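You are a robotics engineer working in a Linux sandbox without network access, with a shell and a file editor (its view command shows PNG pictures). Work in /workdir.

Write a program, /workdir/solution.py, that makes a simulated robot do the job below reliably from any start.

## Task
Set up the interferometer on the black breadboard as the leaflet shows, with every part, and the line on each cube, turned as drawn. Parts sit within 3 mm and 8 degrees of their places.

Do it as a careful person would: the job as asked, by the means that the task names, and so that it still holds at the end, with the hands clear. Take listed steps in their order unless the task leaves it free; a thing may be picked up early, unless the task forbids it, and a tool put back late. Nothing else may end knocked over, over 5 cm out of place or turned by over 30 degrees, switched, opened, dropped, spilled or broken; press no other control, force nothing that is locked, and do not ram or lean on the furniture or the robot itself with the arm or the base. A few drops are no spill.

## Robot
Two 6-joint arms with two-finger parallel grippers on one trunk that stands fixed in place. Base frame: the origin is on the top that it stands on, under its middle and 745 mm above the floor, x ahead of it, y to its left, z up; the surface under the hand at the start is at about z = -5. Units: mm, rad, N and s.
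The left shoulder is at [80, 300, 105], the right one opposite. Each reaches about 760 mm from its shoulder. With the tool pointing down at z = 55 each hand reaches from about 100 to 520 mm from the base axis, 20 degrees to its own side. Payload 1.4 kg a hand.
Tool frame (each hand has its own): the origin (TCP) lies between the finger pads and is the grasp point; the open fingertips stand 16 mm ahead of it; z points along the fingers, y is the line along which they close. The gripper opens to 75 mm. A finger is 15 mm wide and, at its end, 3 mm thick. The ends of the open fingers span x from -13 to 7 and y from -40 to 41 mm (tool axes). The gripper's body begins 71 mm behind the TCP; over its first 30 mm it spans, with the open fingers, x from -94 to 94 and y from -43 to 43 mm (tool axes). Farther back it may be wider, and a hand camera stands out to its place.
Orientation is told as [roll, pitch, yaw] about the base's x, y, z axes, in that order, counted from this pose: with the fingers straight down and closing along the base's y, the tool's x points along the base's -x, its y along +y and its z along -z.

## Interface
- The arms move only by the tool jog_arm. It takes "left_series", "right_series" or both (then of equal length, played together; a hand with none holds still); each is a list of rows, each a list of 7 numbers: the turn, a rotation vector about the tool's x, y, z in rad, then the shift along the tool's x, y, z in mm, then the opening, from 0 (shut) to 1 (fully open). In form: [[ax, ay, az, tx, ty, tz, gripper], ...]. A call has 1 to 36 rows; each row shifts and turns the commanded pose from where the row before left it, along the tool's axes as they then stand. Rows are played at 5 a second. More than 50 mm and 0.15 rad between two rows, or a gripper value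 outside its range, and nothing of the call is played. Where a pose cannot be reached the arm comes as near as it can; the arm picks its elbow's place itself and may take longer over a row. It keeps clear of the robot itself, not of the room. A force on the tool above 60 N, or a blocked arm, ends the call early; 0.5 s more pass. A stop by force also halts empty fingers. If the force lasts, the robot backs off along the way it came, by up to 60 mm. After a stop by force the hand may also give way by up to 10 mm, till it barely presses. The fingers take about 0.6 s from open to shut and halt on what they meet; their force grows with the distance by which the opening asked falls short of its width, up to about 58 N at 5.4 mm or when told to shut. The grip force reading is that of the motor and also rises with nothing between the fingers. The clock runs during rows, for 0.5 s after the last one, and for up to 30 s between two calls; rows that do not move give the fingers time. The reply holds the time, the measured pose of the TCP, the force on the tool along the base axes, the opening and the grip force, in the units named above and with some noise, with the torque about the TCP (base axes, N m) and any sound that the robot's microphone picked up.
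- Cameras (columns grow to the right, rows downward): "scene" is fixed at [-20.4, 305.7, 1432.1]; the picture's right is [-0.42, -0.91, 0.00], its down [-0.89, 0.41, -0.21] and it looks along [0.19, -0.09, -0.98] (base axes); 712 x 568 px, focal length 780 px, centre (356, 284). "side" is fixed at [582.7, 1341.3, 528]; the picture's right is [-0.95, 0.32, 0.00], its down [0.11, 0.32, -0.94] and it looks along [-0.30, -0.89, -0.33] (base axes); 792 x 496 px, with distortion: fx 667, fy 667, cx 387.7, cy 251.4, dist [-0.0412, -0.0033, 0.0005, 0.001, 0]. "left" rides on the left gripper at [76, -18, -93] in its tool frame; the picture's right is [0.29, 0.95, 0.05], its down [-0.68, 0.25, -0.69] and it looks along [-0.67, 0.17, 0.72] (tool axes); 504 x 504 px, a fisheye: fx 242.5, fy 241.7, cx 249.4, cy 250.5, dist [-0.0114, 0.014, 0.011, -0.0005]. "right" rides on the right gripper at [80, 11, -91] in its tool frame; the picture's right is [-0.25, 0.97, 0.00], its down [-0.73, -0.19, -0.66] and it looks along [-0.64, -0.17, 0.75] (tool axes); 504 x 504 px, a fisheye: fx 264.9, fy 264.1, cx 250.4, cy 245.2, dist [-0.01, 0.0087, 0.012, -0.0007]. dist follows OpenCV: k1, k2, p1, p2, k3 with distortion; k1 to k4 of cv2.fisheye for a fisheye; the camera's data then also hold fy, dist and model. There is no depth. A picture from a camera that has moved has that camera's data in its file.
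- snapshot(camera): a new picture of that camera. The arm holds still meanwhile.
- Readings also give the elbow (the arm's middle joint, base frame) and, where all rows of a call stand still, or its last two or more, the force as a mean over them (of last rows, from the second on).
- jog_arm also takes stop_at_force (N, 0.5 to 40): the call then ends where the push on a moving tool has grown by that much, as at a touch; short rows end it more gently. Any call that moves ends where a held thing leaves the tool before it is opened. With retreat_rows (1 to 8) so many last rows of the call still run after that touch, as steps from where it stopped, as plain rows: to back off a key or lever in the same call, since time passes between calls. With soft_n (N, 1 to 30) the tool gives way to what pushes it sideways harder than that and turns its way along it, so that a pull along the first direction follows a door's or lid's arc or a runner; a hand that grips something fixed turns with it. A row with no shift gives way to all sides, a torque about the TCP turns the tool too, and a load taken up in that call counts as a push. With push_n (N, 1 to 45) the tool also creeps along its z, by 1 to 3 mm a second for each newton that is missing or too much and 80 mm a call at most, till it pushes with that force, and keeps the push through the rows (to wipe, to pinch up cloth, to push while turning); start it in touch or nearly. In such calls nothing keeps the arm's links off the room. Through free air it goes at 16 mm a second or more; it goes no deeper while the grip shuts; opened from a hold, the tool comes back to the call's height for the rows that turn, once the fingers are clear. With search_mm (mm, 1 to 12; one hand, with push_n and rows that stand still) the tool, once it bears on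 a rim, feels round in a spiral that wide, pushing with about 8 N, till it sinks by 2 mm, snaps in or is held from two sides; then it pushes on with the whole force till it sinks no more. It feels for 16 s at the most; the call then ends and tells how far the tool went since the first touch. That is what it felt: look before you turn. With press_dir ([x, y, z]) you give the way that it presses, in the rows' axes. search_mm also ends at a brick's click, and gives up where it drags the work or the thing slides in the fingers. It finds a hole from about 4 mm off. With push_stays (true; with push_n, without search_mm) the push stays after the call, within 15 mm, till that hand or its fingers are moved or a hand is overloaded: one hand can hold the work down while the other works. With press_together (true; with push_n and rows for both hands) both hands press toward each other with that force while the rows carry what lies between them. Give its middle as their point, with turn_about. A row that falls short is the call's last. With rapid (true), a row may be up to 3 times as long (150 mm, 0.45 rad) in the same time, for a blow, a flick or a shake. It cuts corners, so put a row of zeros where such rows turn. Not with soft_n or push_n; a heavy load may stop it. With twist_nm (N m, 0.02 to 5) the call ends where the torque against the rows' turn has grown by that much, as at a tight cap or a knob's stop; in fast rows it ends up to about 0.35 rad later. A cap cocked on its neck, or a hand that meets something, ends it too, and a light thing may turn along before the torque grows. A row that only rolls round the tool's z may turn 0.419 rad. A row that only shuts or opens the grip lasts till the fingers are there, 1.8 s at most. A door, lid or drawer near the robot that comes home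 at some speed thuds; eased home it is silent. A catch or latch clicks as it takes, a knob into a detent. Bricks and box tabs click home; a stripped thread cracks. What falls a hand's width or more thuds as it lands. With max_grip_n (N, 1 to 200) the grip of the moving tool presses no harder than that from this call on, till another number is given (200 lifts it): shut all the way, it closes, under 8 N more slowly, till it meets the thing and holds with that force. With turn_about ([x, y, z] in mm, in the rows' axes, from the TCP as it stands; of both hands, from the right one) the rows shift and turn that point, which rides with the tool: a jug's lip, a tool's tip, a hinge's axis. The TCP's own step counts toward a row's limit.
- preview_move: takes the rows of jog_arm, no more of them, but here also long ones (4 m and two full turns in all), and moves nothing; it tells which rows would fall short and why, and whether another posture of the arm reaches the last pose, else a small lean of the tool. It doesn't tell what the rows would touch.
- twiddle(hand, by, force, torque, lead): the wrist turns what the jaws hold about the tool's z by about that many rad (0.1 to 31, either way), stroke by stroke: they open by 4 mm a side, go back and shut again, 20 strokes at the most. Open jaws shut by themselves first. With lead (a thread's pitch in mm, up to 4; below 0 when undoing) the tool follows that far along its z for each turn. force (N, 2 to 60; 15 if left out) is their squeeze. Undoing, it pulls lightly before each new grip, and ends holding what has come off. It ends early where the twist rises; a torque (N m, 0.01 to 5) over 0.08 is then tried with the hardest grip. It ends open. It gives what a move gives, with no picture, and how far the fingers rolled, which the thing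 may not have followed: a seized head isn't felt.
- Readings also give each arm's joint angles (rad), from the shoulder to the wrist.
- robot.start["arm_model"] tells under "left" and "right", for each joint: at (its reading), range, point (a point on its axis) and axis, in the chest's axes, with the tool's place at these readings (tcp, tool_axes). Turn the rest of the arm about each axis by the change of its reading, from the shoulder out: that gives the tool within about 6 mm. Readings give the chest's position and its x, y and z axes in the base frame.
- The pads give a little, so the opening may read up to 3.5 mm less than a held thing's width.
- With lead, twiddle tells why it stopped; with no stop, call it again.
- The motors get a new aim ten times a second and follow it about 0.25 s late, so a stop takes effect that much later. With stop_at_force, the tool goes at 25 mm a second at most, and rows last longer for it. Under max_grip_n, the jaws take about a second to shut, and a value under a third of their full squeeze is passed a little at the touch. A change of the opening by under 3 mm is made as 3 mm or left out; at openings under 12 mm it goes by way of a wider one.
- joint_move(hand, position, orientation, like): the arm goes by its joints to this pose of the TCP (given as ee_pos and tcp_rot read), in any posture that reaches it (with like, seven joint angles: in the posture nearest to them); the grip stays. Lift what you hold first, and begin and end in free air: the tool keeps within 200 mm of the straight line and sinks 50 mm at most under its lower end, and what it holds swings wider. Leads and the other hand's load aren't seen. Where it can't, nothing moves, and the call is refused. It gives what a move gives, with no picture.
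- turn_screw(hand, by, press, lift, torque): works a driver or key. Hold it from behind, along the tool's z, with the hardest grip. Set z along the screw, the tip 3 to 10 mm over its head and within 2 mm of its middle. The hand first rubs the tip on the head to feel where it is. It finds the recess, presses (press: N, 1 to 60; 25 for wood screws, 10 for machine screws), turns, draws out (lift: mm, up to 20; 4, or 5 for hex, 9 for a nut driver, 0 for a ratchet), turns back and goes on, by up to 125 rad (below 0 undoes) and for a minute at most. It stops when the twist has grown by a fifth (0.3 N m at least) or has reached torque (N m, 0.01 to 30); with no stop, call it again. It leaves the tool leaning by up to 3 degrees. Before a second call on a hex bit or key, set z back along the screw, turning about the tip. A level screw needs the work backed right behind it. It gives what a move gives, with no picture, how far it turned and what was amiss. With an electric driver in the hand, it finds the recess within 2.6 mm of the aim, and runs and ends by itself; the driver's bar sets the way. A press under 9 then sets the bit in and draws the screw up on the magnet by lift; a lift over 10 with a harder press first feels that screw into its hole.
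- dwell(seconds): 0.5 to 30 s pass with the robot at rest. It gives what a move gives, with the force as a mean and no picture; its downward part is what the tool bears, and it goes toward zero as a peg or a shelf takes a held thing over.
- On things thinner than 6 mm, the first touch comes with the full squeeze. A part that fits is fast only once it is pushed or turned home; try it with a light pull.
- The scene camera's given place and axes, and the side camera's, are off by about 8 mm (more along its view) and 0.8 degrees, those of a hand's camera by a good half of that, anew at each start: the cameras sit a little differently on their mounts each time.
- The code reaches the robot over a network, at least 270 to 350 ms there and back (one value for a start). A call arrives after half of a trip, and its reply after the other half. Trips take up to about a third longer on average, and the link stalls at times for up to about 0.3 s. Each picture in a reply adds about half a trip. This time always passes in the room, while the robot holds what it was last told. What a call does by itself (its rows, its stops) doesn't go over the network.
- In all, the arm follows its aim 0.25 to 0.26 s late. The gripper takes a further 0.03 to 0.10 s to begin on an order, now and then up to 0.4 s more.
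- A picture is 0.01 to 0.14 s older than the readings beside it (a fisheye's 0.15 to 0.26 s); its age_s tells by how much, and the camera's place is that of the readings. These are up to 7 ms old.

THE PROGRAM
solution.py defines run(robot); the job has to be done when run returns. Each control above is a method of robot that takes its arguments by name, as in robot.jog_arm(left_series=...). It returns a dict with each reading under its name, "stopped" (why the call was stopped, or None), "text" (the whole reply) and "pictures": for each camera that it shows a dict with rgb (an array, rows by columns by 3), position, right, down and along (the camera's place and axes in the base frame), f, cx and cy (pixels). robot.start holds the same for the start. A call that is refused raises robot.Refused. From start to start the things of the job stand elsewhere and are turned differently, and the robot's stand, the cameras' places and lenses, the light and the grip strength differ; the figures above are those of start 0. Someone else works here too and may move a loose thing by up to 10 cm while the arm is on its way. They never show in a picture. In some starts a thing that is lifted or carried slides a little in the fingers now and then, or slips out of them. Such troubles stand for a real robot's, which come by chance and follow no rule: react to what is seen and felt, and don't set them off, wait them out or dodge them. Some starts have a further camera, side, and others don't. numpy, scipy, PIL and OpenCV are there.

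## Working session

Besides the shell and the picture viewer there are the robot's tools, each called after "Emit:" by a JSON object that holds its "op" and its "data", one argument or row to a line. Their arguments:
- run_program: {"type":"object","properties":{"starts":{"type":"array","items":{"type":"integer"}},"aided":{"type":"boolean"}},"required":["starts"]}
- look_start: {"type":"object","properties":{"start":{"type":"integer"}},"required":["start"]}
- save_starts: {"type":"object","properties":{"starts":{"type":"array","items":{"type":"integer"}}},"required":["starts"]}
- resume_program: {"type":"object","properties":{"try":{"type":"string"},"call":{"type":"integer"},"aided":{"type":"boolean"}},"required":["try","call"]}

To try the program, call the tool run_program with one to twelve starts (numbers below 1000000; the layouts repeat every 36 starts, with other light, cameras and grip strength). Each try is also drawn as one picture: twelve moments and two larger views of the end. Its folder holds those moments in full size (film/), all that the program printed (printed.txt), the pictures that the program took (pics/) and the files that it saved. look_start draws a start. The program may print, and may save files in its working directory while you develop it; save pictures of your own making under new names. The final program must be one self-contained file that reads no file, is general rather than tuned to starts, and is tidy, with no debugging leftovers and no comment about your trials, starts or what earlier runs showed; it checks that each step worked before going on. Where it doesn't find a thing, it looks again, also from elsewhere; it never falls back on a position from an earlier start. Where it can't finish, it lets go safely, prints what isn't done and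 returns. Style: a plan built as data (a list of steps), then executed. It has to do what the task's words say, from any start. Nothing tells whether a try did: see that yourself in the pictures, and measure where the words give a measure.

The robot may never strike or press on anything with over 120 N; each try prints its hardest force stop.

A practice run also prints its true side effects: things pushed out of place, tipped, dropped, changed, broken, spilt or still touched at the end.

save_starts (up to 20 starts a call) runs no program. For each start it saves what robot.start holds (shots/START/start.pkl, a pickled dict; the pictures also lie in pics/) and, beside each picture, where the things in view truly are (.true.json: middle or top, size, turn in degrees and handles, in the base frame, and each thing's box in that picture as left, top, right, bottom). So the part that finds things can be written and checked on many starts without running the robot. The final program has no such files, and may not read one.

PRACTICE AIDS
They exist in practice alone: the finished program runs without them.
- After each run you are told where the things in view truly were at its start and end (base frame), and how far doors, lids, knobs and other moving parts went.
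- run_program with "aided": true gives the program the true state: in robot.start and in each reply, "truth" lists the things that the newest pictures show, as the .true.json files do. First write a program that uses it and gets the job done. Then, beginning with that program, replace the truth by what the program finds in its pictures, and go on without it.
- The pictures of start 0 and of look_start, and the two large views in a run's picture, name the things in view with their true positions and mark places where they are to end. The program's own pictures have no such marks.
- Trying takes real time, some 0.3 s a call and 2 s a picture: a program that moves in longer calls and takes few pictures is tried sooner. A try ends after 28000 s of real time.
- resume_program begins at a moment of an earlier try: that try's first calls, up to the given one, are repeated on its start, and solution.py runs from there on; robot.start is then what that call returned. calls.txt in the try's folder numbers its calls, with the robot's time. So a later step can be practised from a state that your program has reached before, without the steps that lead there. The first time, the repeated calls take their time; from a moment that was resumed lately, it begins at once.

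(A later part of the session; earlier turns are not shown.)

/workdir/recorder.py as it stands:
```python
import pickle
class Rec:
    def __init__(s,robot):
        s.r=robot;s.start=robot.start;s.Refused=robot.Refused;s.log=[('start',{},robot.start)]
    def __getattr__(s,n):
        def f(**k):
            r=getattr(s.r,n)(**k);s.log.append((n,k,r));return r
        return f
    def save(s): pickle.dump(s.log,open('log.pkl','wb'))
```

```bash
cd /workdir && ls && wc -l src/*.py && cat build.sh && cat runs/015_start0/printed.txt | head -150
```

```text
afit.py
b
bfit.py
boards.pkl
build.sh
cam.py
crops.py
dev.py
devtail.py
dimfit.py
e2.py
e3.py
e4.py
e5.py
e6.py
e7.py
e8.py
e9.py
ed.py
kin.py
lf.py
lib.py
pics
recorder.py
res.pkl
runs
sg20.pkl
sg24.pkl
shots
solution.py
src
src_010
start0
t1.py
t10.py
t11.py
t12.py
t13.py
t14.py
t15.py
t16.py
t17.py
t18.py
t19.py
t2.py
t20.py
t21.py
t22.py
t23.py
t24.py
t25.py
t26.py
t27.py
t28.py
t29.py
t3.py
t4.py
t5.py
t6.py
t7.py
t8.py
t9.py
tab.py
v
w20.pkl
w24.pkl
world.py
   93 src/a_geometry.py
  116 src/b_shapes.py
   46 src/b_shapes_kit.py
   98 src/c_kinematics.py
   36 src/c_kinematics_hand.py
  124 src/d_camera.py
  186 src/e_board.py
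  103 src/f_match.py
   72 src/g_room.py
   87 src/g_search.py
  211 src/h_arm.py
  226 src/i_bench.py
   70 src/j_route.py
  135 src/k_carry.py
   65 src/l_plan.py
 1668 total
#!/bin/bash
# lib.py = all modules; solution.py = lib + optional dev tail
cd /workdir; cat src/*.py > lib.py
if [ -n "$1" ]; then cat lib.py recorder.py "$@" > solution.py; else cp lib.py solution.py; fi
0 == platform right 1.39 33.51 -30.00 [498.6 -150.4 -0.9]
5 look 0.46 0.75 [0.0 0.0 -1.1 1.0 1.5 0.2]
6 down [0.4 0.2 -0.0 2.5 -0.8 2.8]
10 again [0.3 0.1 -0.0 1.7 -0.1 1.7]
11 closed -0.71 [0.3 0.1 -0.0 1.7 -0.1 1.7]
13 held 0.14 0.39 [-0.2 2.3 1.1 -1.7 -0.0 -0.7] [-0.1 1.1 1.5] -0.71
13 berth 0.00 32.55
16 held 0.21 0.39 [-1.2 6.4 -0.4 5.4 0.0 -0.8] [-1.3 -10.6 -1.9] -0.71
24 over [-0.2 0.3 1.4] [-0.9 0.1 0.1]
25 lower 25.55 [2.2 5.7 29.5]
26 lower 4.00 [1.6 3.2 7.5]
27 lower -2.00 [1.9 5.1 -1.3]
29 opened [-0.0 0.0 0.0 -0.0 0.0 0.0]
31 after 0.21 0.38 [0.0 0.0 0.6 -1.0 0.7 0.1]
31 == platform right 1.94 33.51 -24.00 [285.6 -136.1 -0.9]
34 look 0.38 0.52 [0.0 0.0 0.4 0.4 -1.5 1.0]
35 down [0.0 -0.1 -0.5 -1.3 -1.8 0.9]
36 again [0.3 -0.1 -0.3 0.5 0.4 0.1]
37 closed -0.71 [0.1 -0.1 -0.1 1.5 0.3 1.1]
39 held 0.36 0.39 [0.1 -0.9 -0.2 0.0 0.1 0.4] [-0.3 1.0 -0.3] -0.71
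39 berth 0.00 32.55
42 held 0.24 0.63 [-0.1 3.0 0.6 1.2 0.1 2.2] [-0.6 -3.0 -2.5] -0.91
46 over [-0.2 -0.5 2.7] [-0.5 0.2 -0.1]
47 lower 25.55 [4.8 5.9 32.2]
48 SEARCH [8.1 16.7 -4.0]
49 lower -2.00 [-0.9 -1.1 -4.1]
51 opened [0.0 -0.0 0.0 -0.0 0.0 0.0]
53 after 0.02 0.09 [0.0 0.0 8.2 1.4 1.4 0.1]
53 TROUBLE the platform isn't where it was put
53 == platform left 0.55 33.51 -12.00 [327.6 76.8 14.4]
58 look 0.06 0.21 [0.0 0.0 -3.8 -3.7 3.3 0.2]
58 TROUBLE the platform isn't where it stood
58 == platform left 0.55 33.51 -12.00 [327.6 76.8 14.4]
61 look 0.06 0.21 [0.0 0.0 0.8 -4.1 3.9 0.5]
61 TROUBLE the platform isn't where it stood
61 == plate holder left 2.02 14.36 -24.00 [492.0 46.3 -0.9]
64 look 0.77 0.74 [0.0 0.0 0.1 -0.8 -1.2 -0.6]
65 down [-0.3 -0.2 0.2 -0.9 0.2 0.9]
66 closed -0.46 [-0.4 -0.2 0.1 -0.8 0.8 0.7]
68 held 0.50 0.66 [0.0 -1.2 -0.8 0.2 0.1 2.2] [1.1 -1.4 -2.1] -0.46
68 berth 0.00 32.55
71 held 0.63 0.66 [-0.2 0.4 -1.0 -0.9 0.5 1.8] [1.2 0.2 -1.3] -0.46
74 over [0.1 0.1 2.2] [-0.1 -0.1 -0.2]
75 lower 25.55 [0.4 -0.1 30.9]
76 SEARCH [1.9 -0.2 10.7]
77 lower 4.00 [0.2 -0.1 9.7]
78 lower -2.00 [-0.0 0.0 6.4]
83 held 0.60 0.66 [0.6 5.9 -2.3 1.8 0.2 0.1] [-7.2 -0.7 -0.4] -0.46
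86 over [-0.2 -0.2 1.7] [0.2 0.2 0.3]
87 lower 25.55 [-0.4 0.5 30.8]
88 SEARCH [2.2 0.0 15.0]
89 lower 4.00 [-0.3 0.2 12.0]
90 lower -2.00 [0.1 -0.0 10.8]
95 held 0.60 0.60 [-0.2 0.2 -0.3 0.3 -0.0 -0.4] [-0.6 0.0 0.3] -0.46
98 over [-0.1 0.1 2.9] [0.3 0.5 -0.1]
99 lower 25.55 [-0.2 0.2 31.2]
100 SEARCH [2.2 -0.1 -1.7]
101 lower -2.00 [-0.0 0.0 -1.8]
103 opened [-0.0 -0.0 -0.0 -0.0 0.0 0.0]
105 after 0.73 0.69 [0.0 0.0 0.1 0.7 1.0 -0.1]
105 == trap left 3.45 30.63 -30.00 [452.4 195.1 -0.9]
108 look 0.82 0.80 [0.0 0.0 0.1 0.5 0.8 -0.8]
109 down [-0.0 0.0 0.1 0.2 -0.2 -0.9]
110 closed -0.43 [-0.0 -0.0 0.1 0.3 -0.5 -0.1]
112 held 0.82 0.81 [-0.3 -0.6 0.3 0.3 -0.3 -0.7] [-0.0 0.2 0.4] -0.43
112 berth 0.00 32.55
115 held 0.59 0.63 [-0.4 0.6 0.5 -0.5 -0.2 0.8] [0.5 -0.3 -0.4] -0.43
118 over [0.2 -0.2 0.5] [0.4 0.6 -0.1]
119 lower 25.55 [0.1 -0.1 25.2]
120 lower 4.00 [-0.3 -0.1 3.0]
121 lower -2.00 [-0.0 0.0 -0.6]
123 opened [0.0 0.0 -0.0 0.0 -0.0 0.0]
125 after 0.57 0.51 [0.0 0.0 -0.4 -0.2 -0.8 0.0]
125 == mirror left 1.80 34.46 -0.00 [169.6 177.7 -0.9]
128 look 0.69 0.69 [0.0 0.0 -0.2 0.2 -0.3 0.1]
129 down [0.0 0.3 0.0 0.2 -0.8 0.6]
131 again [0.0 0.3 -0.3 -0.5 -0.2 0.3]
132 closed -0.46 [0.0 0.3 -0.3 -0.3 -0.2 0.9]
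134 held 0.62 0.70 [-0.6 -0.6 0.5 0.0 -0.6 0.2] [0.6 -0.3 -0.2] -0.46
134 berth 0.00 32.55
137 held 0.60 0.62 [0.2 0.3 -0.5 -0.6 0.3 0.3] [-0.1 -0.1 -0.3] -0.46
141 over [0.2 -0.4 3.5] [0.1 -0.1 -0.3]
142 lower 25.55 [-0.2 0.6 24.5]
143 lower 4.00 [0.6 -0.1 1.5]
144 lower -2.00 [0.7 0.1 -0.1]
146 opened [0.0 0.0 -0.0 -0.0 -0.0 -0.0]
148 after 0.49 0.45 [0.0 0.0 0.3 -0.2 -0.0 0.0]
148 == screen left 1.11 3.83 -24.00 [386.2 421.9 2.9]
151 look 0.65 0.60 [0.0 0.0 -3.6 -1.1 -1.9 -0.5]
152 down [0.4 -0.1 0.1 -0.1 -0.9 0.5]
153 again [0.3 -0.1 -0.1 0.5 0.1 0.9]
154 closed -0.73 [0.3 -0.1 -0.3 0.5 0.7 1.0]
156 held 0.36 0.43 [0.4 2.1 -1.1 1.6 -0.4 0.1] [-3.0 -2.7 -0.7] -0.73
156 berth 0.00 32.55
159 held 0.38 0.39 [0.3 0.0 -0.2 -0.3 0.1 0.4] [0.4 -0.3 -0.2] -0.73
161 over [-0.1 -0.3 4.5] [0.3 0.3 -0.2]
162 lower 25.55 [2.1 -2.9 30.8]
163 SEARCH [16.8 -10.6 -4.3]
164 lower -2.00 [-1.0 1.2 -4.7]
166 opened [-0.0 0.0 -0.0 0.1 0.1 -0.0]
168 after 0.19 0.15 [0.0 0.0 11.6 -1.2 -0.1 0.0]
168 TROUBLE the screen isn't where it was put
168 == screen left 0.46 3.83 -30.00 [323.2 17.1 14.4]
171 look 0.39 0.40 [0.0 0.0 0.7 -5.0 -3.8 -0.1]
172 down [0.0 0.0 0.3 -0.2 0.2 -0.6]
173 closed -0.73 [-0.1 -0.0 -0.2 -0.3 -0.1 -0.4]
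175 held 0.08 0.38 [0.2 -3.0 -1.0 -8.8 -0.1 10.0] [16.1 -1.7 -4.3] -0.73
175 berth 0.00 32.55
178 held 0.36 0.40 [0.1 0.4 -0.2 -2.8 0.7 3.4] [3.5 0.2 -1.9] -0.73
185 over [-0.4 0.5 2.0] [0.4 0.3 -0.0]
186 lower 25.55 [-0.3 0.0 27.2]
187 lower 4.00 [0.2 0.1 4.1]
188 lower -2.00 [0.2 -0.0 -0.2]
190 opened [0.0 0.0 -0.0 0.0 -0.0 -0.0]
192 after 0.57 0.63 [0.0 0.0 -0.3 0.1 -0.7 -0.1]
192 == mirror right 6.48 34.46 -18.00 [305.7 -190.4 -0.9]
197 look 0.77 0.76 [0.0 0.0 -2.3 0.2 -0.7 -0.1]
198 down [0.2 0.1 -0.5 3.3 -0.6 0.8]
199 again [0.2 0.3 -0.6 -0.2 0.2 0.6]
200 closed -0.46 [0.2 0.4 -0.6 0.7 0.1 2.1]
202 held 0.18 0.67 [-0.1 -0.9 -0.2 1.6 -0.1 4.5] [0.8 0.0 -4.8] -0.46
202 berth 3.00 32.55
205 held 0.64 0.70 [-0.3 -0.1 -0.1 -1.1 -0.1 0.5] [-0.1 1.3 -0.2] -0.46
208 over [0.3 0.4 5.2] [-0.4 0.0 0.1]
209 lower 25.55 [-0.6 0.4 21.5]
210 lower 4.00 [0.3 -0.2 0.1]
211 lower -2.00 [-0.1 0.1 -0.2]
213 opened [0.0 -0.0 -0.0 -0.0 -0.0 -0.0]
215 after 0.60 0.56 [0.0 0.0 0.9 0.0 -0.1 0.1]
215 == mirror left 0.88 34.46 -12.00 [244.0 82.9 14.5]
220 look 0.54 0.49 [0.0 0.0 -0.6 -0.1 -0.1 0.4]
221 down [-0.3 -0.0 -0.0 -1.2 0.7 -0.6]
222 again [-0.2 0.1 -0.1 0.1 -0.3 0.3]
223 closed -0.46 [-0.2 0.0 0.0 0.1 -0.0 0.3]
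225 held 0.55 0.66 [-0.4 2.5 -0.9 -1.1 -0.4 1.2] [-0.1 1.7 -0.8] -0.46
225 berth 0.00 32.55
228 held 0.52 0.62 [-0.6 -2.8 1.4 0.3 -0.2 0.3] [1.9 2.7 -0.3] -0.46
231 over [0.3 0.3 -1.0] [0.9 0.8 -0.3]
232 lower 25.55 [0.3 0.9 25.0]
233 lower 4.00 [-0.1 0.1 5.2]
234 lower -2.00 [0.1 0.2 -1.0]
236 opened [-0.0 0.0 -0.0 -0.0 0.0 -0.0]
238 after 0.54 0.49 [0.0 0.0 -0.1 -0.3 -0.0 -0.0]
238 == lens left 1.34 9.57 -18.00 [470.2 130.7 -0.9]
241 look 0.81 0.78 [0.0 0.0 -0.9 -0.1 -0.1 -0.3]
242 down [0.2 -0.3 0.0 -0.8 -0.5 -1.0]
243 again [0.2 -0.2 0.0 0.5 0.1 0.4]
244 closed -0.77 [0.2 -0.2 0.0 0.7 0.1 0.9]
246 held 0.63 0.73 [0.3 -0.1 -0.5 0.2 -0.1 1.3] [0.5 -0.4 -1.3] -0.77
246 berth 0.00 32.55
```

```bash
cd /workdir && cat src/a_geometry.py src/b_shapes.py src/b_shapes_kit.py src/c_kinematics.py src/c_kinematics_hand.py
```

```text
"""Set up the two path interferometer on the breadboard, as its leaflet shows.

The arms and cameras are calibrated on the breadboard's grid of holes. The parts are found
by fitting their shapes to the pictures. Then each step of PLAN carries one part to its seat.
Units: mm, rad, N. Poses are 4 x 4 matrices in the base frame unless said otherwise.
"""
import itertools
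from collections import namedtuple
from functools import cached_property

import cv2
import numpy as np
from numpy.linalg import inv, norm
from scipy import ndimage
from scipy.optimize import least_squares
from scipy.spatial.transform import Rotation

# ---------------------------------------------------------------- geometry

DEG = np.pi / 180
EX, EY, EZ = np.eye(3)


def pose(turn=(0, 0, 0), at=(0, 0, 0)):
    """Pose, or array of poses, from rotation vectors and positions."""
    turn, at = np.broadcast_arrays(np.asarray(turn, float), np.asarray(at, float))
    T = np.zeros(turn.shape[:-1] + (4, 4))
    R = Rotation.from_rotvec(turn.reshape(-1, 3).copy()).as_matrix()
    T[..., :3, :3] = R.reshape(turn.shape[:-1] + (3, 3))
    T[..., :3, 3] = at
    T[..., 3, 3] = 1
    return T


def spin(axis, angle):
    return pose(np.multiply.outer(angle, axis))


def shift(x=0, y=0, z=0):
    return pose(at=np.stack(np.broadcast_arrays(x, y, z), -1))


def upright(at, yaw):
    return pose(np.multiply.outer(yaw, EZ), at)


def turn_of(T):
    R = T[..., :3, :3]
    return Rotation.from_matrix(R.reshape(-1, 3, 3)).as_rotvec().reshape(R.shape[:-1])


def nudge(x):
    return pose(x[..., :3], x[..., 3:])


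def nudge_of(T):
    return np.concatenate([turn_of(T), T[..., :3, 3]], -1)


def yaw_of(T):
    return np.arctan2(T[..., 1, 0], T[..., 0, 0])


def lean_of(T):
    return np.arccos(np.clip(T[..., 2, 2], -1, 1))


def apply(T, points):
    """Points (n x 3, or a single one) moved by one pose or by each of an array of poses."""
    points = np.asarray(points, float)
    if points.ndim == 1:
        return T[..., :3, :3] @ points + T[..., :3, 3]
    return points @ np.swapaxes(T[..., :3, :3], -1, -2) + T[..., None, :3, 3]


def about(point, T):
    """The motion T, made about a point instead of the origin."""
    return pose(at=point) @ T @ pose(at=-np.asarray(point, float))


def unit(v):
    return v / (norm(v, axis=-1, keepdims=True) + 1e-12)


def wrap(angle, period=2 * np.pi):
    return (angle + period / 2) % period - period / 2


def grid(*ranges):
    """All combinations of the given values, one to a row."""
    return np.stack(np.meshgrid(*ranges, indexing="ij"), -1).reshape(-1, len(ranges)).astype(float)


# ---------------------------------------------------------------- shapes

def spaced(low, high, gap):
    count = max(1, int(round((high - low) / gap)))
    return low + (np.arange(count) + 0.5) * (high - low) / count


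class Solid:
    """A box or, with round=True, a cylinder about its own z; it is a cavity if paint is None."""

    def __init__(self, T, half, paint, round=False, detail=1):
        self.T, self.half, self.paint, self.round, self.detail = T, np.array(half, float), paint, round, detail

    def distance(self, points):
        p = np.abs((points - self.T[:3, 3]) @ self.T[:3, :3])
        x, y, z = p[..., 0] - self.half[0], p[..., 1] - self.half[1], p[..., 2] - self.half[2]
        if self.round:
            x, y = np.hypot(p[..., 0], p[..., 1]) - self.half[0], -np.inf
        outside = np.sqrt(np.maximum(x, 0) ** 2 + np.maximum(y, 0) ** 2 + np.maximum(z, 0) ** 2)
        return outside + np.minimum(np.maximum(np.maximum(x, y), z), 0)

    def placed(self, pieces):
        points = np.vstack([p for p, _ in pieces])
        directions = np.vstack([np.broadcast_to(d, p.shape) for p, d in pieces])
        return apply(self.T, points), directions @ self.T[:3, :3].T

    def ring(self, gap):
        angle = spaced(0, 2 * np.pi, min(gap / self.half[0], 0.8))
        return np.c_[np.cos(angle), np.sin(angle), 0 * angle]

    def edges(self, gap):
        """Points on the sharp edges, with the edges' directions."""
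        ends = [[-h, h] if h > 0.4 else [0] for h in self.half]
        if self.round:
            ring = self.ring(gap / self.detail)
            return self.placed([(ring * self.half[0] + z * EZ, np.cross(EZ, ring)) for z in ends[2]])
        return self.placed([(grid(*ends[:i], spaced(-h, h, gap), *ends[i + 1:]), np.eye(3)[i])
                            for i, h in enumerate(self.half) if h > 1.6])

    def outline(self, eye, gap):
        """The same for a cylinder's two sides, as seen from the eye."""
        towards = apply(inv(self.T), eye)
        spread = np.arccos(min(1, self.half[0] / (norm(towards[:2]) + 1e-9)))
        along = np.outer(spaced(-self.half[2], self.half[2], gap), EZ)
        angles = np.arctan2(towards[1], towards[0]) + np.array([-spread, spread])
        return self.placed([(along + apply(spin(EZ, a), EX * self.half[0]), EZ) for a in angles])

    def faces(self, gap):
        """Points on the faces, with their outward normals."""
        spans = [spaced(-h, h, gap) for h in self.half]
        flats = [(grid(*spans[:i], [side * h], *spans[i + 1:]), side * np.eye(3)[i])
                 for i, h in enumerate(self.half) for side in (-1, 1)]
        if not self.round:
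            return self.placed(flats)
        ring = self.ring(gap)
        return self.placed([(p[norm(p[:, :2], axis=1) < self.half[0] - 1], n) for p, n in flats[4:]]
                           + [(ring * self.half[0] + z * EZ, ring) for z in spans[2]])


def box(x, y, z, paint, turn=(0, 0, 0)):
    """Each extent is a (low, high) pair or, if it is centred, a length."""
    spans = np.array([s if np.ndim(s) else (-s / 2, s / 2) for s in (x, y, z)], float)
    return Solid(pose(turn) @ pose(at=spans.mean(1)), np.ptp(spans, axis=1) / 2, paint)


def barrel(x, radius, paint, y=0, z=70):
    half = [radius, radius, np.ptp(x) / 2]
    return Solid(pose(EY * np.pi / 2, [np.mean(x), y, z]), half, paint, round=True)


def pillar(z, radius, paint, detail=1):
    return Solid(shift(z=np.mean(z)), [radius, radius, np.ptp(z) / 2], paint, round=True, detail=detail)


class Shape:
    """A thing made of solids, with sample points on its edges and faces."""

    def __init__(self, *solids, gap=3.5):
        self.solids, self.gap = solids, gap
        points, along = (np.vstack(c) for c in zip(*[s.edges(gap) for s in solids]))
        keep = np.abs(self.distance(points)) < 0.2
        self.edge_points, self.edge_along = points[keep], along[keep]
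        faces = [(*s.faces(1.2 * gap), s.paint) for s in solids if s.paint]
        points = np.vstack([p for p, _, _ in faces])
        normals = np.vstack([n for _, n, _ in faces])
        paints = np.concatenate([[paint] * len(p) for p, _, paint in faces])
        keep = (self.distance(points + 0.3 * normals) > 0.2) & (self.distance(points - 0.1 * normals) < 0)
        self.skin, self.normals, self.paints = points[keep], normals[keep], paints[keep]
        self.outlines = [s.edges(6)[0] for s in solids if s.paint]
        self.low, self.high = self.edge_points.min(0), self.edge_points.max(0)
        self.middle = (self.low + self.high) / 2
        self.radius = norm(self.high - self.low) / 2

    def distance(self, points):
        """Signed distance from the surface; a cavity cuts the solids listed before it."""
        d = np.inf
        for solid in self.solids:
            d = np.minimum(d, solid.distance(points)) if solid.paint else np.maximum(d, -solid.distance(points))
        return d

    def hides(self, points, eye):
        """Which points on or near the shape it hides from the eye."""
        steps = np.geomspace(1.2, 2 * self.radius, 16)
        return self.distance(points[:, None] + unit(eye - points)[:, None] * steps[:, None]).min(1) < -0.12

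    def seen_from(self, eye):
        """Visible edge points, their directions, visible face points and their paints."""
        sides = [s.outline(eye, self.gap) for s in self.solids if s.round and s.paint]
        points = np.vstack([self.edge_points] + [p for p, _ in sides])
        along = np.vstack([self.edge_along] + [a for _, a in sides])
        edge = ~self.hides(points, eye) & (np.abs(np.sum(unit(eye - points) * along, 1)) < 0.95)
        face = np.sum(unit(eye - self.skin) * self.normals, 1) > 0.3
        face[face] = ~self.hides(self.skin[face], eye)
        return points[edge], along[edge], self.skin[face], self.paints[face]


# The kit at nominal size. Each part's origin is under its foot and its x is its optical axis.
POST_RADIUS = 6.0


def post(top):
    return pillar((0, top), POST_RADIUS, "steel", detail=3)


SHAPES = {
    "laser": Shape(post(52), box(21.1, 25.2, (51.4, 84.6), "black"), barrel((-26.5, 20.5), 8.4, "red"),
                   barrel((20.5, 28.5), 6, "brass"), box((-8, 5), 4, (84.6, 85), "yellow")),
    "lens": Shape(post(53), barrel((-5, 5), 17.6, "blue"), barrel((-5, 5), 11.7, None)),
    "mirror": Shape(post(53), box((-5.6, 2.5), 35, (52.5, 87.5), "black"),
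                    box((4.7, 9.1), 34.8, (52.6, 87.4), "black"), barrel((9.1, 11.1), 12.6, "steel"),
                    barrel((-16.5, -5.6), 4.5, "brass", 11, 81), barrel((-16.5, -5.6), 4.5, "brass", -11, 59)),
    "trap": Shape(post(58), barrel((-14.6, 10.7), 14, "black"), barrel((10.7, 17), 14.3, "yellow"),
                  barrel((9, 17), 7.8, None)),
    "platform": Shape(post(52), box(34.4, 34.4, (51.2, 57.3), "alloy"),
                      box(34.4, 34.4, (57.3, 63), "alloy"), box(27, 27, (57.3, 63), None)),
    "plate holder": Shape(post(47), box(14.6, 44.6, (46.2, 50), "green"),
                          box(14.6, 44.6, (50, 60.9), "green"), box(7, 37.2, (50, 60.9), None)),
    "screen": Shape(post(45), box(12, 21.4, (44.4, 51.4), "black"), box(4, 47.8, (50.4, 93.7), "card")),
    "cube": Shape(box(24.9, 24.9, (0, 25.3), "glass"), box(24.6, 24.6, (25.3, 25.5), "white"),
                  box(29.5, 3.2, (25.5, 25.7), "ink", EZ * 45 * DEG), gap=2.8),
    "plate": Shape(box(5.8, 35.4, (0, 45.8), "orange"), barrel((-2.9, 2.9), 9.5, None, z=20)),
}

# A way to grip a part: along which of its axes, how wide it is there, where, and how unwelcome that is.
Pinch = namedtuple("Pinch", "axis width centre price")
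# period: the turn after which the part looks the same.
# mark: a paint that is seen near the part's axis, at what height and how near.
Kind = namedtuple("Kind", "name shape period count mark pinches")
KINDS = {name: Kind(name, SHAPES[name], period * DEG, count, mark, [Pinch(*pinch) for pinch in pinches])
         for name, period, count, mark, *pinches in [
    ("laser", 360, 1, ("red", 72, 18), ("y", 26, (0, 0, 71), 0), ("x", 56, (1, 0, 70), 4)),
    ("lens", 180, 1, ("blue", 84, 5), ("x", 10, (0, 0, 76), 0), ("y", 36, (0, 0, 70), 1)),
    ("mirror", 360, 2, ("black", 80, 5), ("y", 36, (1, 0, 72), 0), ("x", 28, (-2.7, 4, 76), 14)),
    ("trap", 360, 1, ("yellow", 74, 16), ("y", 28, (0, 0, 70), 0), ("x", 32, (1, 0, 70), 0.5)),
    ("platform", 90, 2, ("alloy", 61, 8), ("y", 35, (0, 0, 57), 0), ("x", 35, (0, 0, 57), 0)),
    ("plate holder", 180, 1, ("green", 57, 6), ("x", 15, (0, 0, 54), 0), ("y", 45, (0, 0, 54), 1)),
    ("screen", 180, 1, ("card", 78, 5), ("x", 4, (0, 0, 70), 0), ("y", 48, (0, 0, 72), 14)),
    ("cube", 180, 2, ("alloy", 25, 5), ("y", 25, (0, 0, 18), 0), ("x", 25, (0, 0, 18), 0)),
    ("plate", 180, 1, ("orange", 38, 6), ("x", 6, (0, 0, 37), 0), ("y", 36, (0, 0, 35), 2)),
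]}


# ---------------------------------------------------------------- kinematics

# The arm with all angles zero: upper arm upright, forearm and tool straight ahead.
SHOULDER, UPPER_ARM, FOREARM, WRIST = 20, 264, (245, 60), 74
WRIST_TO_TCP = np.array([44, 0, 166.2])
JOINT_AXES = np.array([EZ, EY, EY, EY, EZ, EX])
JOINT_POINTS = np.cumsum([[0, 0, 0], [SHOULDER, 0, 0], [0, 0, UPPER_ARM],
                          [FOREARM[0], 0, FOREARM[1]], [WRIST, 0, 0], [0, 0, 0]], axis=0)
TOOL_AT_ZERO = pose(EY * np.pi / 2, JOINT_POINTS[-1]) @ pose(at=WRIST_TO_TCP)
JOINT_LOW = np.array([-2.58, -0.85, -1.535, -1.535, -1.535, -2.059])
JOINT_HIGH = np.array([2.58, 2.059, 1.483, 1.535, 1.535, 2.059])
POINT_DOWN = spin(EY, np.pi)

# How far friction makes each joint trail its command, and its gear play.
DRAG = np.array([0.28, 0.66, 0.52, 0.53, 0.56, 0.38]) * DEG
PLAY = np.array([0.14, 0.04, 0.02, 0.03, 0.09, 0.04]) * DEG
# A joint that has less far to go is left where it is.
LEAST_TURN = np.array([0.03, 0.15, 0.15, 0.15, 0.15, 0.15]) * DEG
# How far each joint gives for one N m.
GIVE = np.array([0, 0.06, 0.12, 0.06, 0.38, 0]) * DEG
# Covariance of a calibrated hand camera's pose, and of the scene camera's given pose.
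ARM_NOISE = np.diag([0.09 * DEG] * 3 + [0.35] * 3) ** 2
SCENE_NOISE = np.diag([0.6 * DEG] * 3 + [7, 7, 14]) ** 2


def forward(q):
    """Tool pose in the frame of the arm's own foot."""
    T = np.eye(4)
    for i, (axis, point) in enumerate(zip(JOINT_AXES, JOINT_POINTS)):
        step = spin(axis, q[..., i])
        step[..., :3, 3] = point - step[..., :3, :3] @ point
        T = T @ step
    return T @ TOOL_AT_ZERO


def backward(T):
    """Joint angles for tool poses in the frame of the arm's foot; NaN beyond its reach."""
    wrist = apply(T, -WRIST_TO_TCP)
    swing = np.arctan2(wrist[..., 1], wrist[..., 0])
    R = spin(EZ, -swing) @ T
    yaw = np.arcsin(np.clip(R[..., 1, 2], -1, 1))
    pitch = np.arctan2(-R[..., 2, 2], R[..., 0, 2])
    out = norm(wrist[..., :2], axis=-1) - SHOULDER - WRIST * np.cos(pitch)
    up = wrist[..., 2] + WRIST * np.sin(pitch)
    a, b, c = UPPER_ARM, np.hypot(*FOREARM), np.hypot(out, up)
    with np.errstate(invalid="ignore"):
        shoulder = np.arctan2(out, up) - np.arccos((a * a + c * c - b * b) / (2 * a * c))
        elbow = np.arcsin((a * a + b * b - c * c) / (2 * a * b)) + np.arctan2(*FOREARM[::-1])
    R = spin(EZ, -yaw) @ spin(EY, -pitch) @ R
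    roll = np.arctan2(R[..., 2, 1], R[..., 1, 1])
    return np.stack([swing, shoulder, elbow, pitch - shoulder - elbow, yaw, roll], -1)


def joint_room(q):
    """Angle left to a joint limit, a stretched elbow or a wrist over the foot; negative if out of reach."""
    forearm = q[..., 1] + q[..., 2]
    out = (SHOULDER + UPPER_ARM * np.sin(q[..., 1]) + FOREARM[0] * np.cos(forearm) + FOREARM[1] * np.sin(forearm)
           + WRIST * np.cos(forearm + q[..., 3]))
    limits = np.minimum(q - JOINT_LOW, JOINT_HIGH - q).min(-1)
    return np.nan_to_num(np.min([limits, (q[..., 2] + 1.15) / 2, (out - 80) / 300], 0), nan=-1.0)


def sag(q):
    """How far each joint gives, unseen by its motor, under the weight of the links beyond it."""
    pitch, yaw = q[..., 1:4].sum(-1), q[..., 4]
    at_wrist = np.cos(pitch) * (1.1 + 0.95 * np.cos(yaw))
    at_elbow = at_wrist + 5.25 * np.cos(q[..., 1] + q[..., 2] - 0.24)
    at_shoulder = at_elbow + 8.5 * np.sin(q[..., 1])
    sideways = -0.96 * np.sin(pitch) * np.sin(yaw)
    return np.stack([0 * yaw, at_shoulder, at_elbow, at_wrist, sideways, 0 * yaw], -1) * GIVE


class ArmModel:
    """Where tool and hand camera truly are for given joint angles."""

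    # Spread of each error: foot tilt, foot shift, joint zeros, camera turn and camera shift.
    SPREAD = np.r_[np.array([0.4, 1.2]) * DEG, [0.7] * 3, np.array([1.2, 0.7, 1.2, 2.5, 2, 2.5]) * DEG,
                   [0.35 * DEG] * 3, [3.5, 3.5, 6]]

    def __init__(self, foot, mount):
        self.foot = np.asarray(foot, float)
        self.given_mount = mount
        self.set_errors(np.zeros(len(self.SPREAD)))

    def set_errors(self, errors):
        self.errors = errors
        self.base = pose([*errors[:2], 0], self.foot + errors[2:5])
        self.zeros = errors[5:11]
        self.mount = self.given_mount @ nudge(errors[11:])

    def tool(self, q):
        return self.base @ forward(q + self.zeros + sag(q))

    def angles(self, T):
        q = backward(inv(self.base) @ T) - self.zeros
        return q - sag(q - sag(q))


# Sections through a finger, in the tool frame: z, lowest and highest x, thickness.
FINGER = np.array([(15.5, -4, 7, 3), (0, -18, 9.5, 7), (-20, -38, 12.5, 12), (-32, -56, 14, 17),
                   (-52, -100, 17, 25), (-68, -100, 18, 25)])
FULL_OPENING = 75.5


def hand_hulls(opening):
    """Corners of convex pieces that together cover the fingers and the gripper's body."""
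    hulls = [grid((-94, 13), (-45, 45), (-85, -66)), grid((-75, -13), (-31, 31), (-150, -85))]
    for side in (-1, 1):
        sections = [grid((back, front), side * (opening / 2 + np.array([0, thick])), [z])
                    for z, back, front, thick in FINGER]
        hulls += [np.vstack(pair) for pair in zip(sections, sections[1:])]
    return hulls


def hand_points(opening, mount):
    """Points that outline the fingers, the gripper's body and the camera on its mount."""
    points = [grid(np.linspace(-94, 13, 7), np.linspace(-45, 45, 6), [-67]),
              apply(mount, grid((-22, 0, 22), (-22, 0, 22), (-34, -12, 10))),
              np.linspace((13, 0, -100), mount[:3, 3], 5)]
    for z in (15.5, 10, 5, 0, -6, -13, -20, -25, -30, -35, -39, -44, -48, -52):
        back, front, thick = (np.interp(-z, -FINGER[:, 0], column) for column in FINGER.T[1:])
        outer = opening / 2 + thick
        points += [grid((back, front), (-outer, outer), [z]), grid([back], (-opening / 2, opening / 2), [z])]
    return np.vstack(points)


def forearm_points(q):
    """Points under the forearm and the wrist's motor, in the frame of the arm's foot."""
    wrist = forward(q * [1, 1, 1, 1, 0, 0])
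    forearm = forward(q * [1, 1, 1, 0, 0, 0])
    return np.concatenate([apply(wrist, grid((-142, -110), (-30, 30), (-134, -195))),
                           apply(forearm, grid([5], (-45, 45), (-240, -320, -400)))], -2)
```

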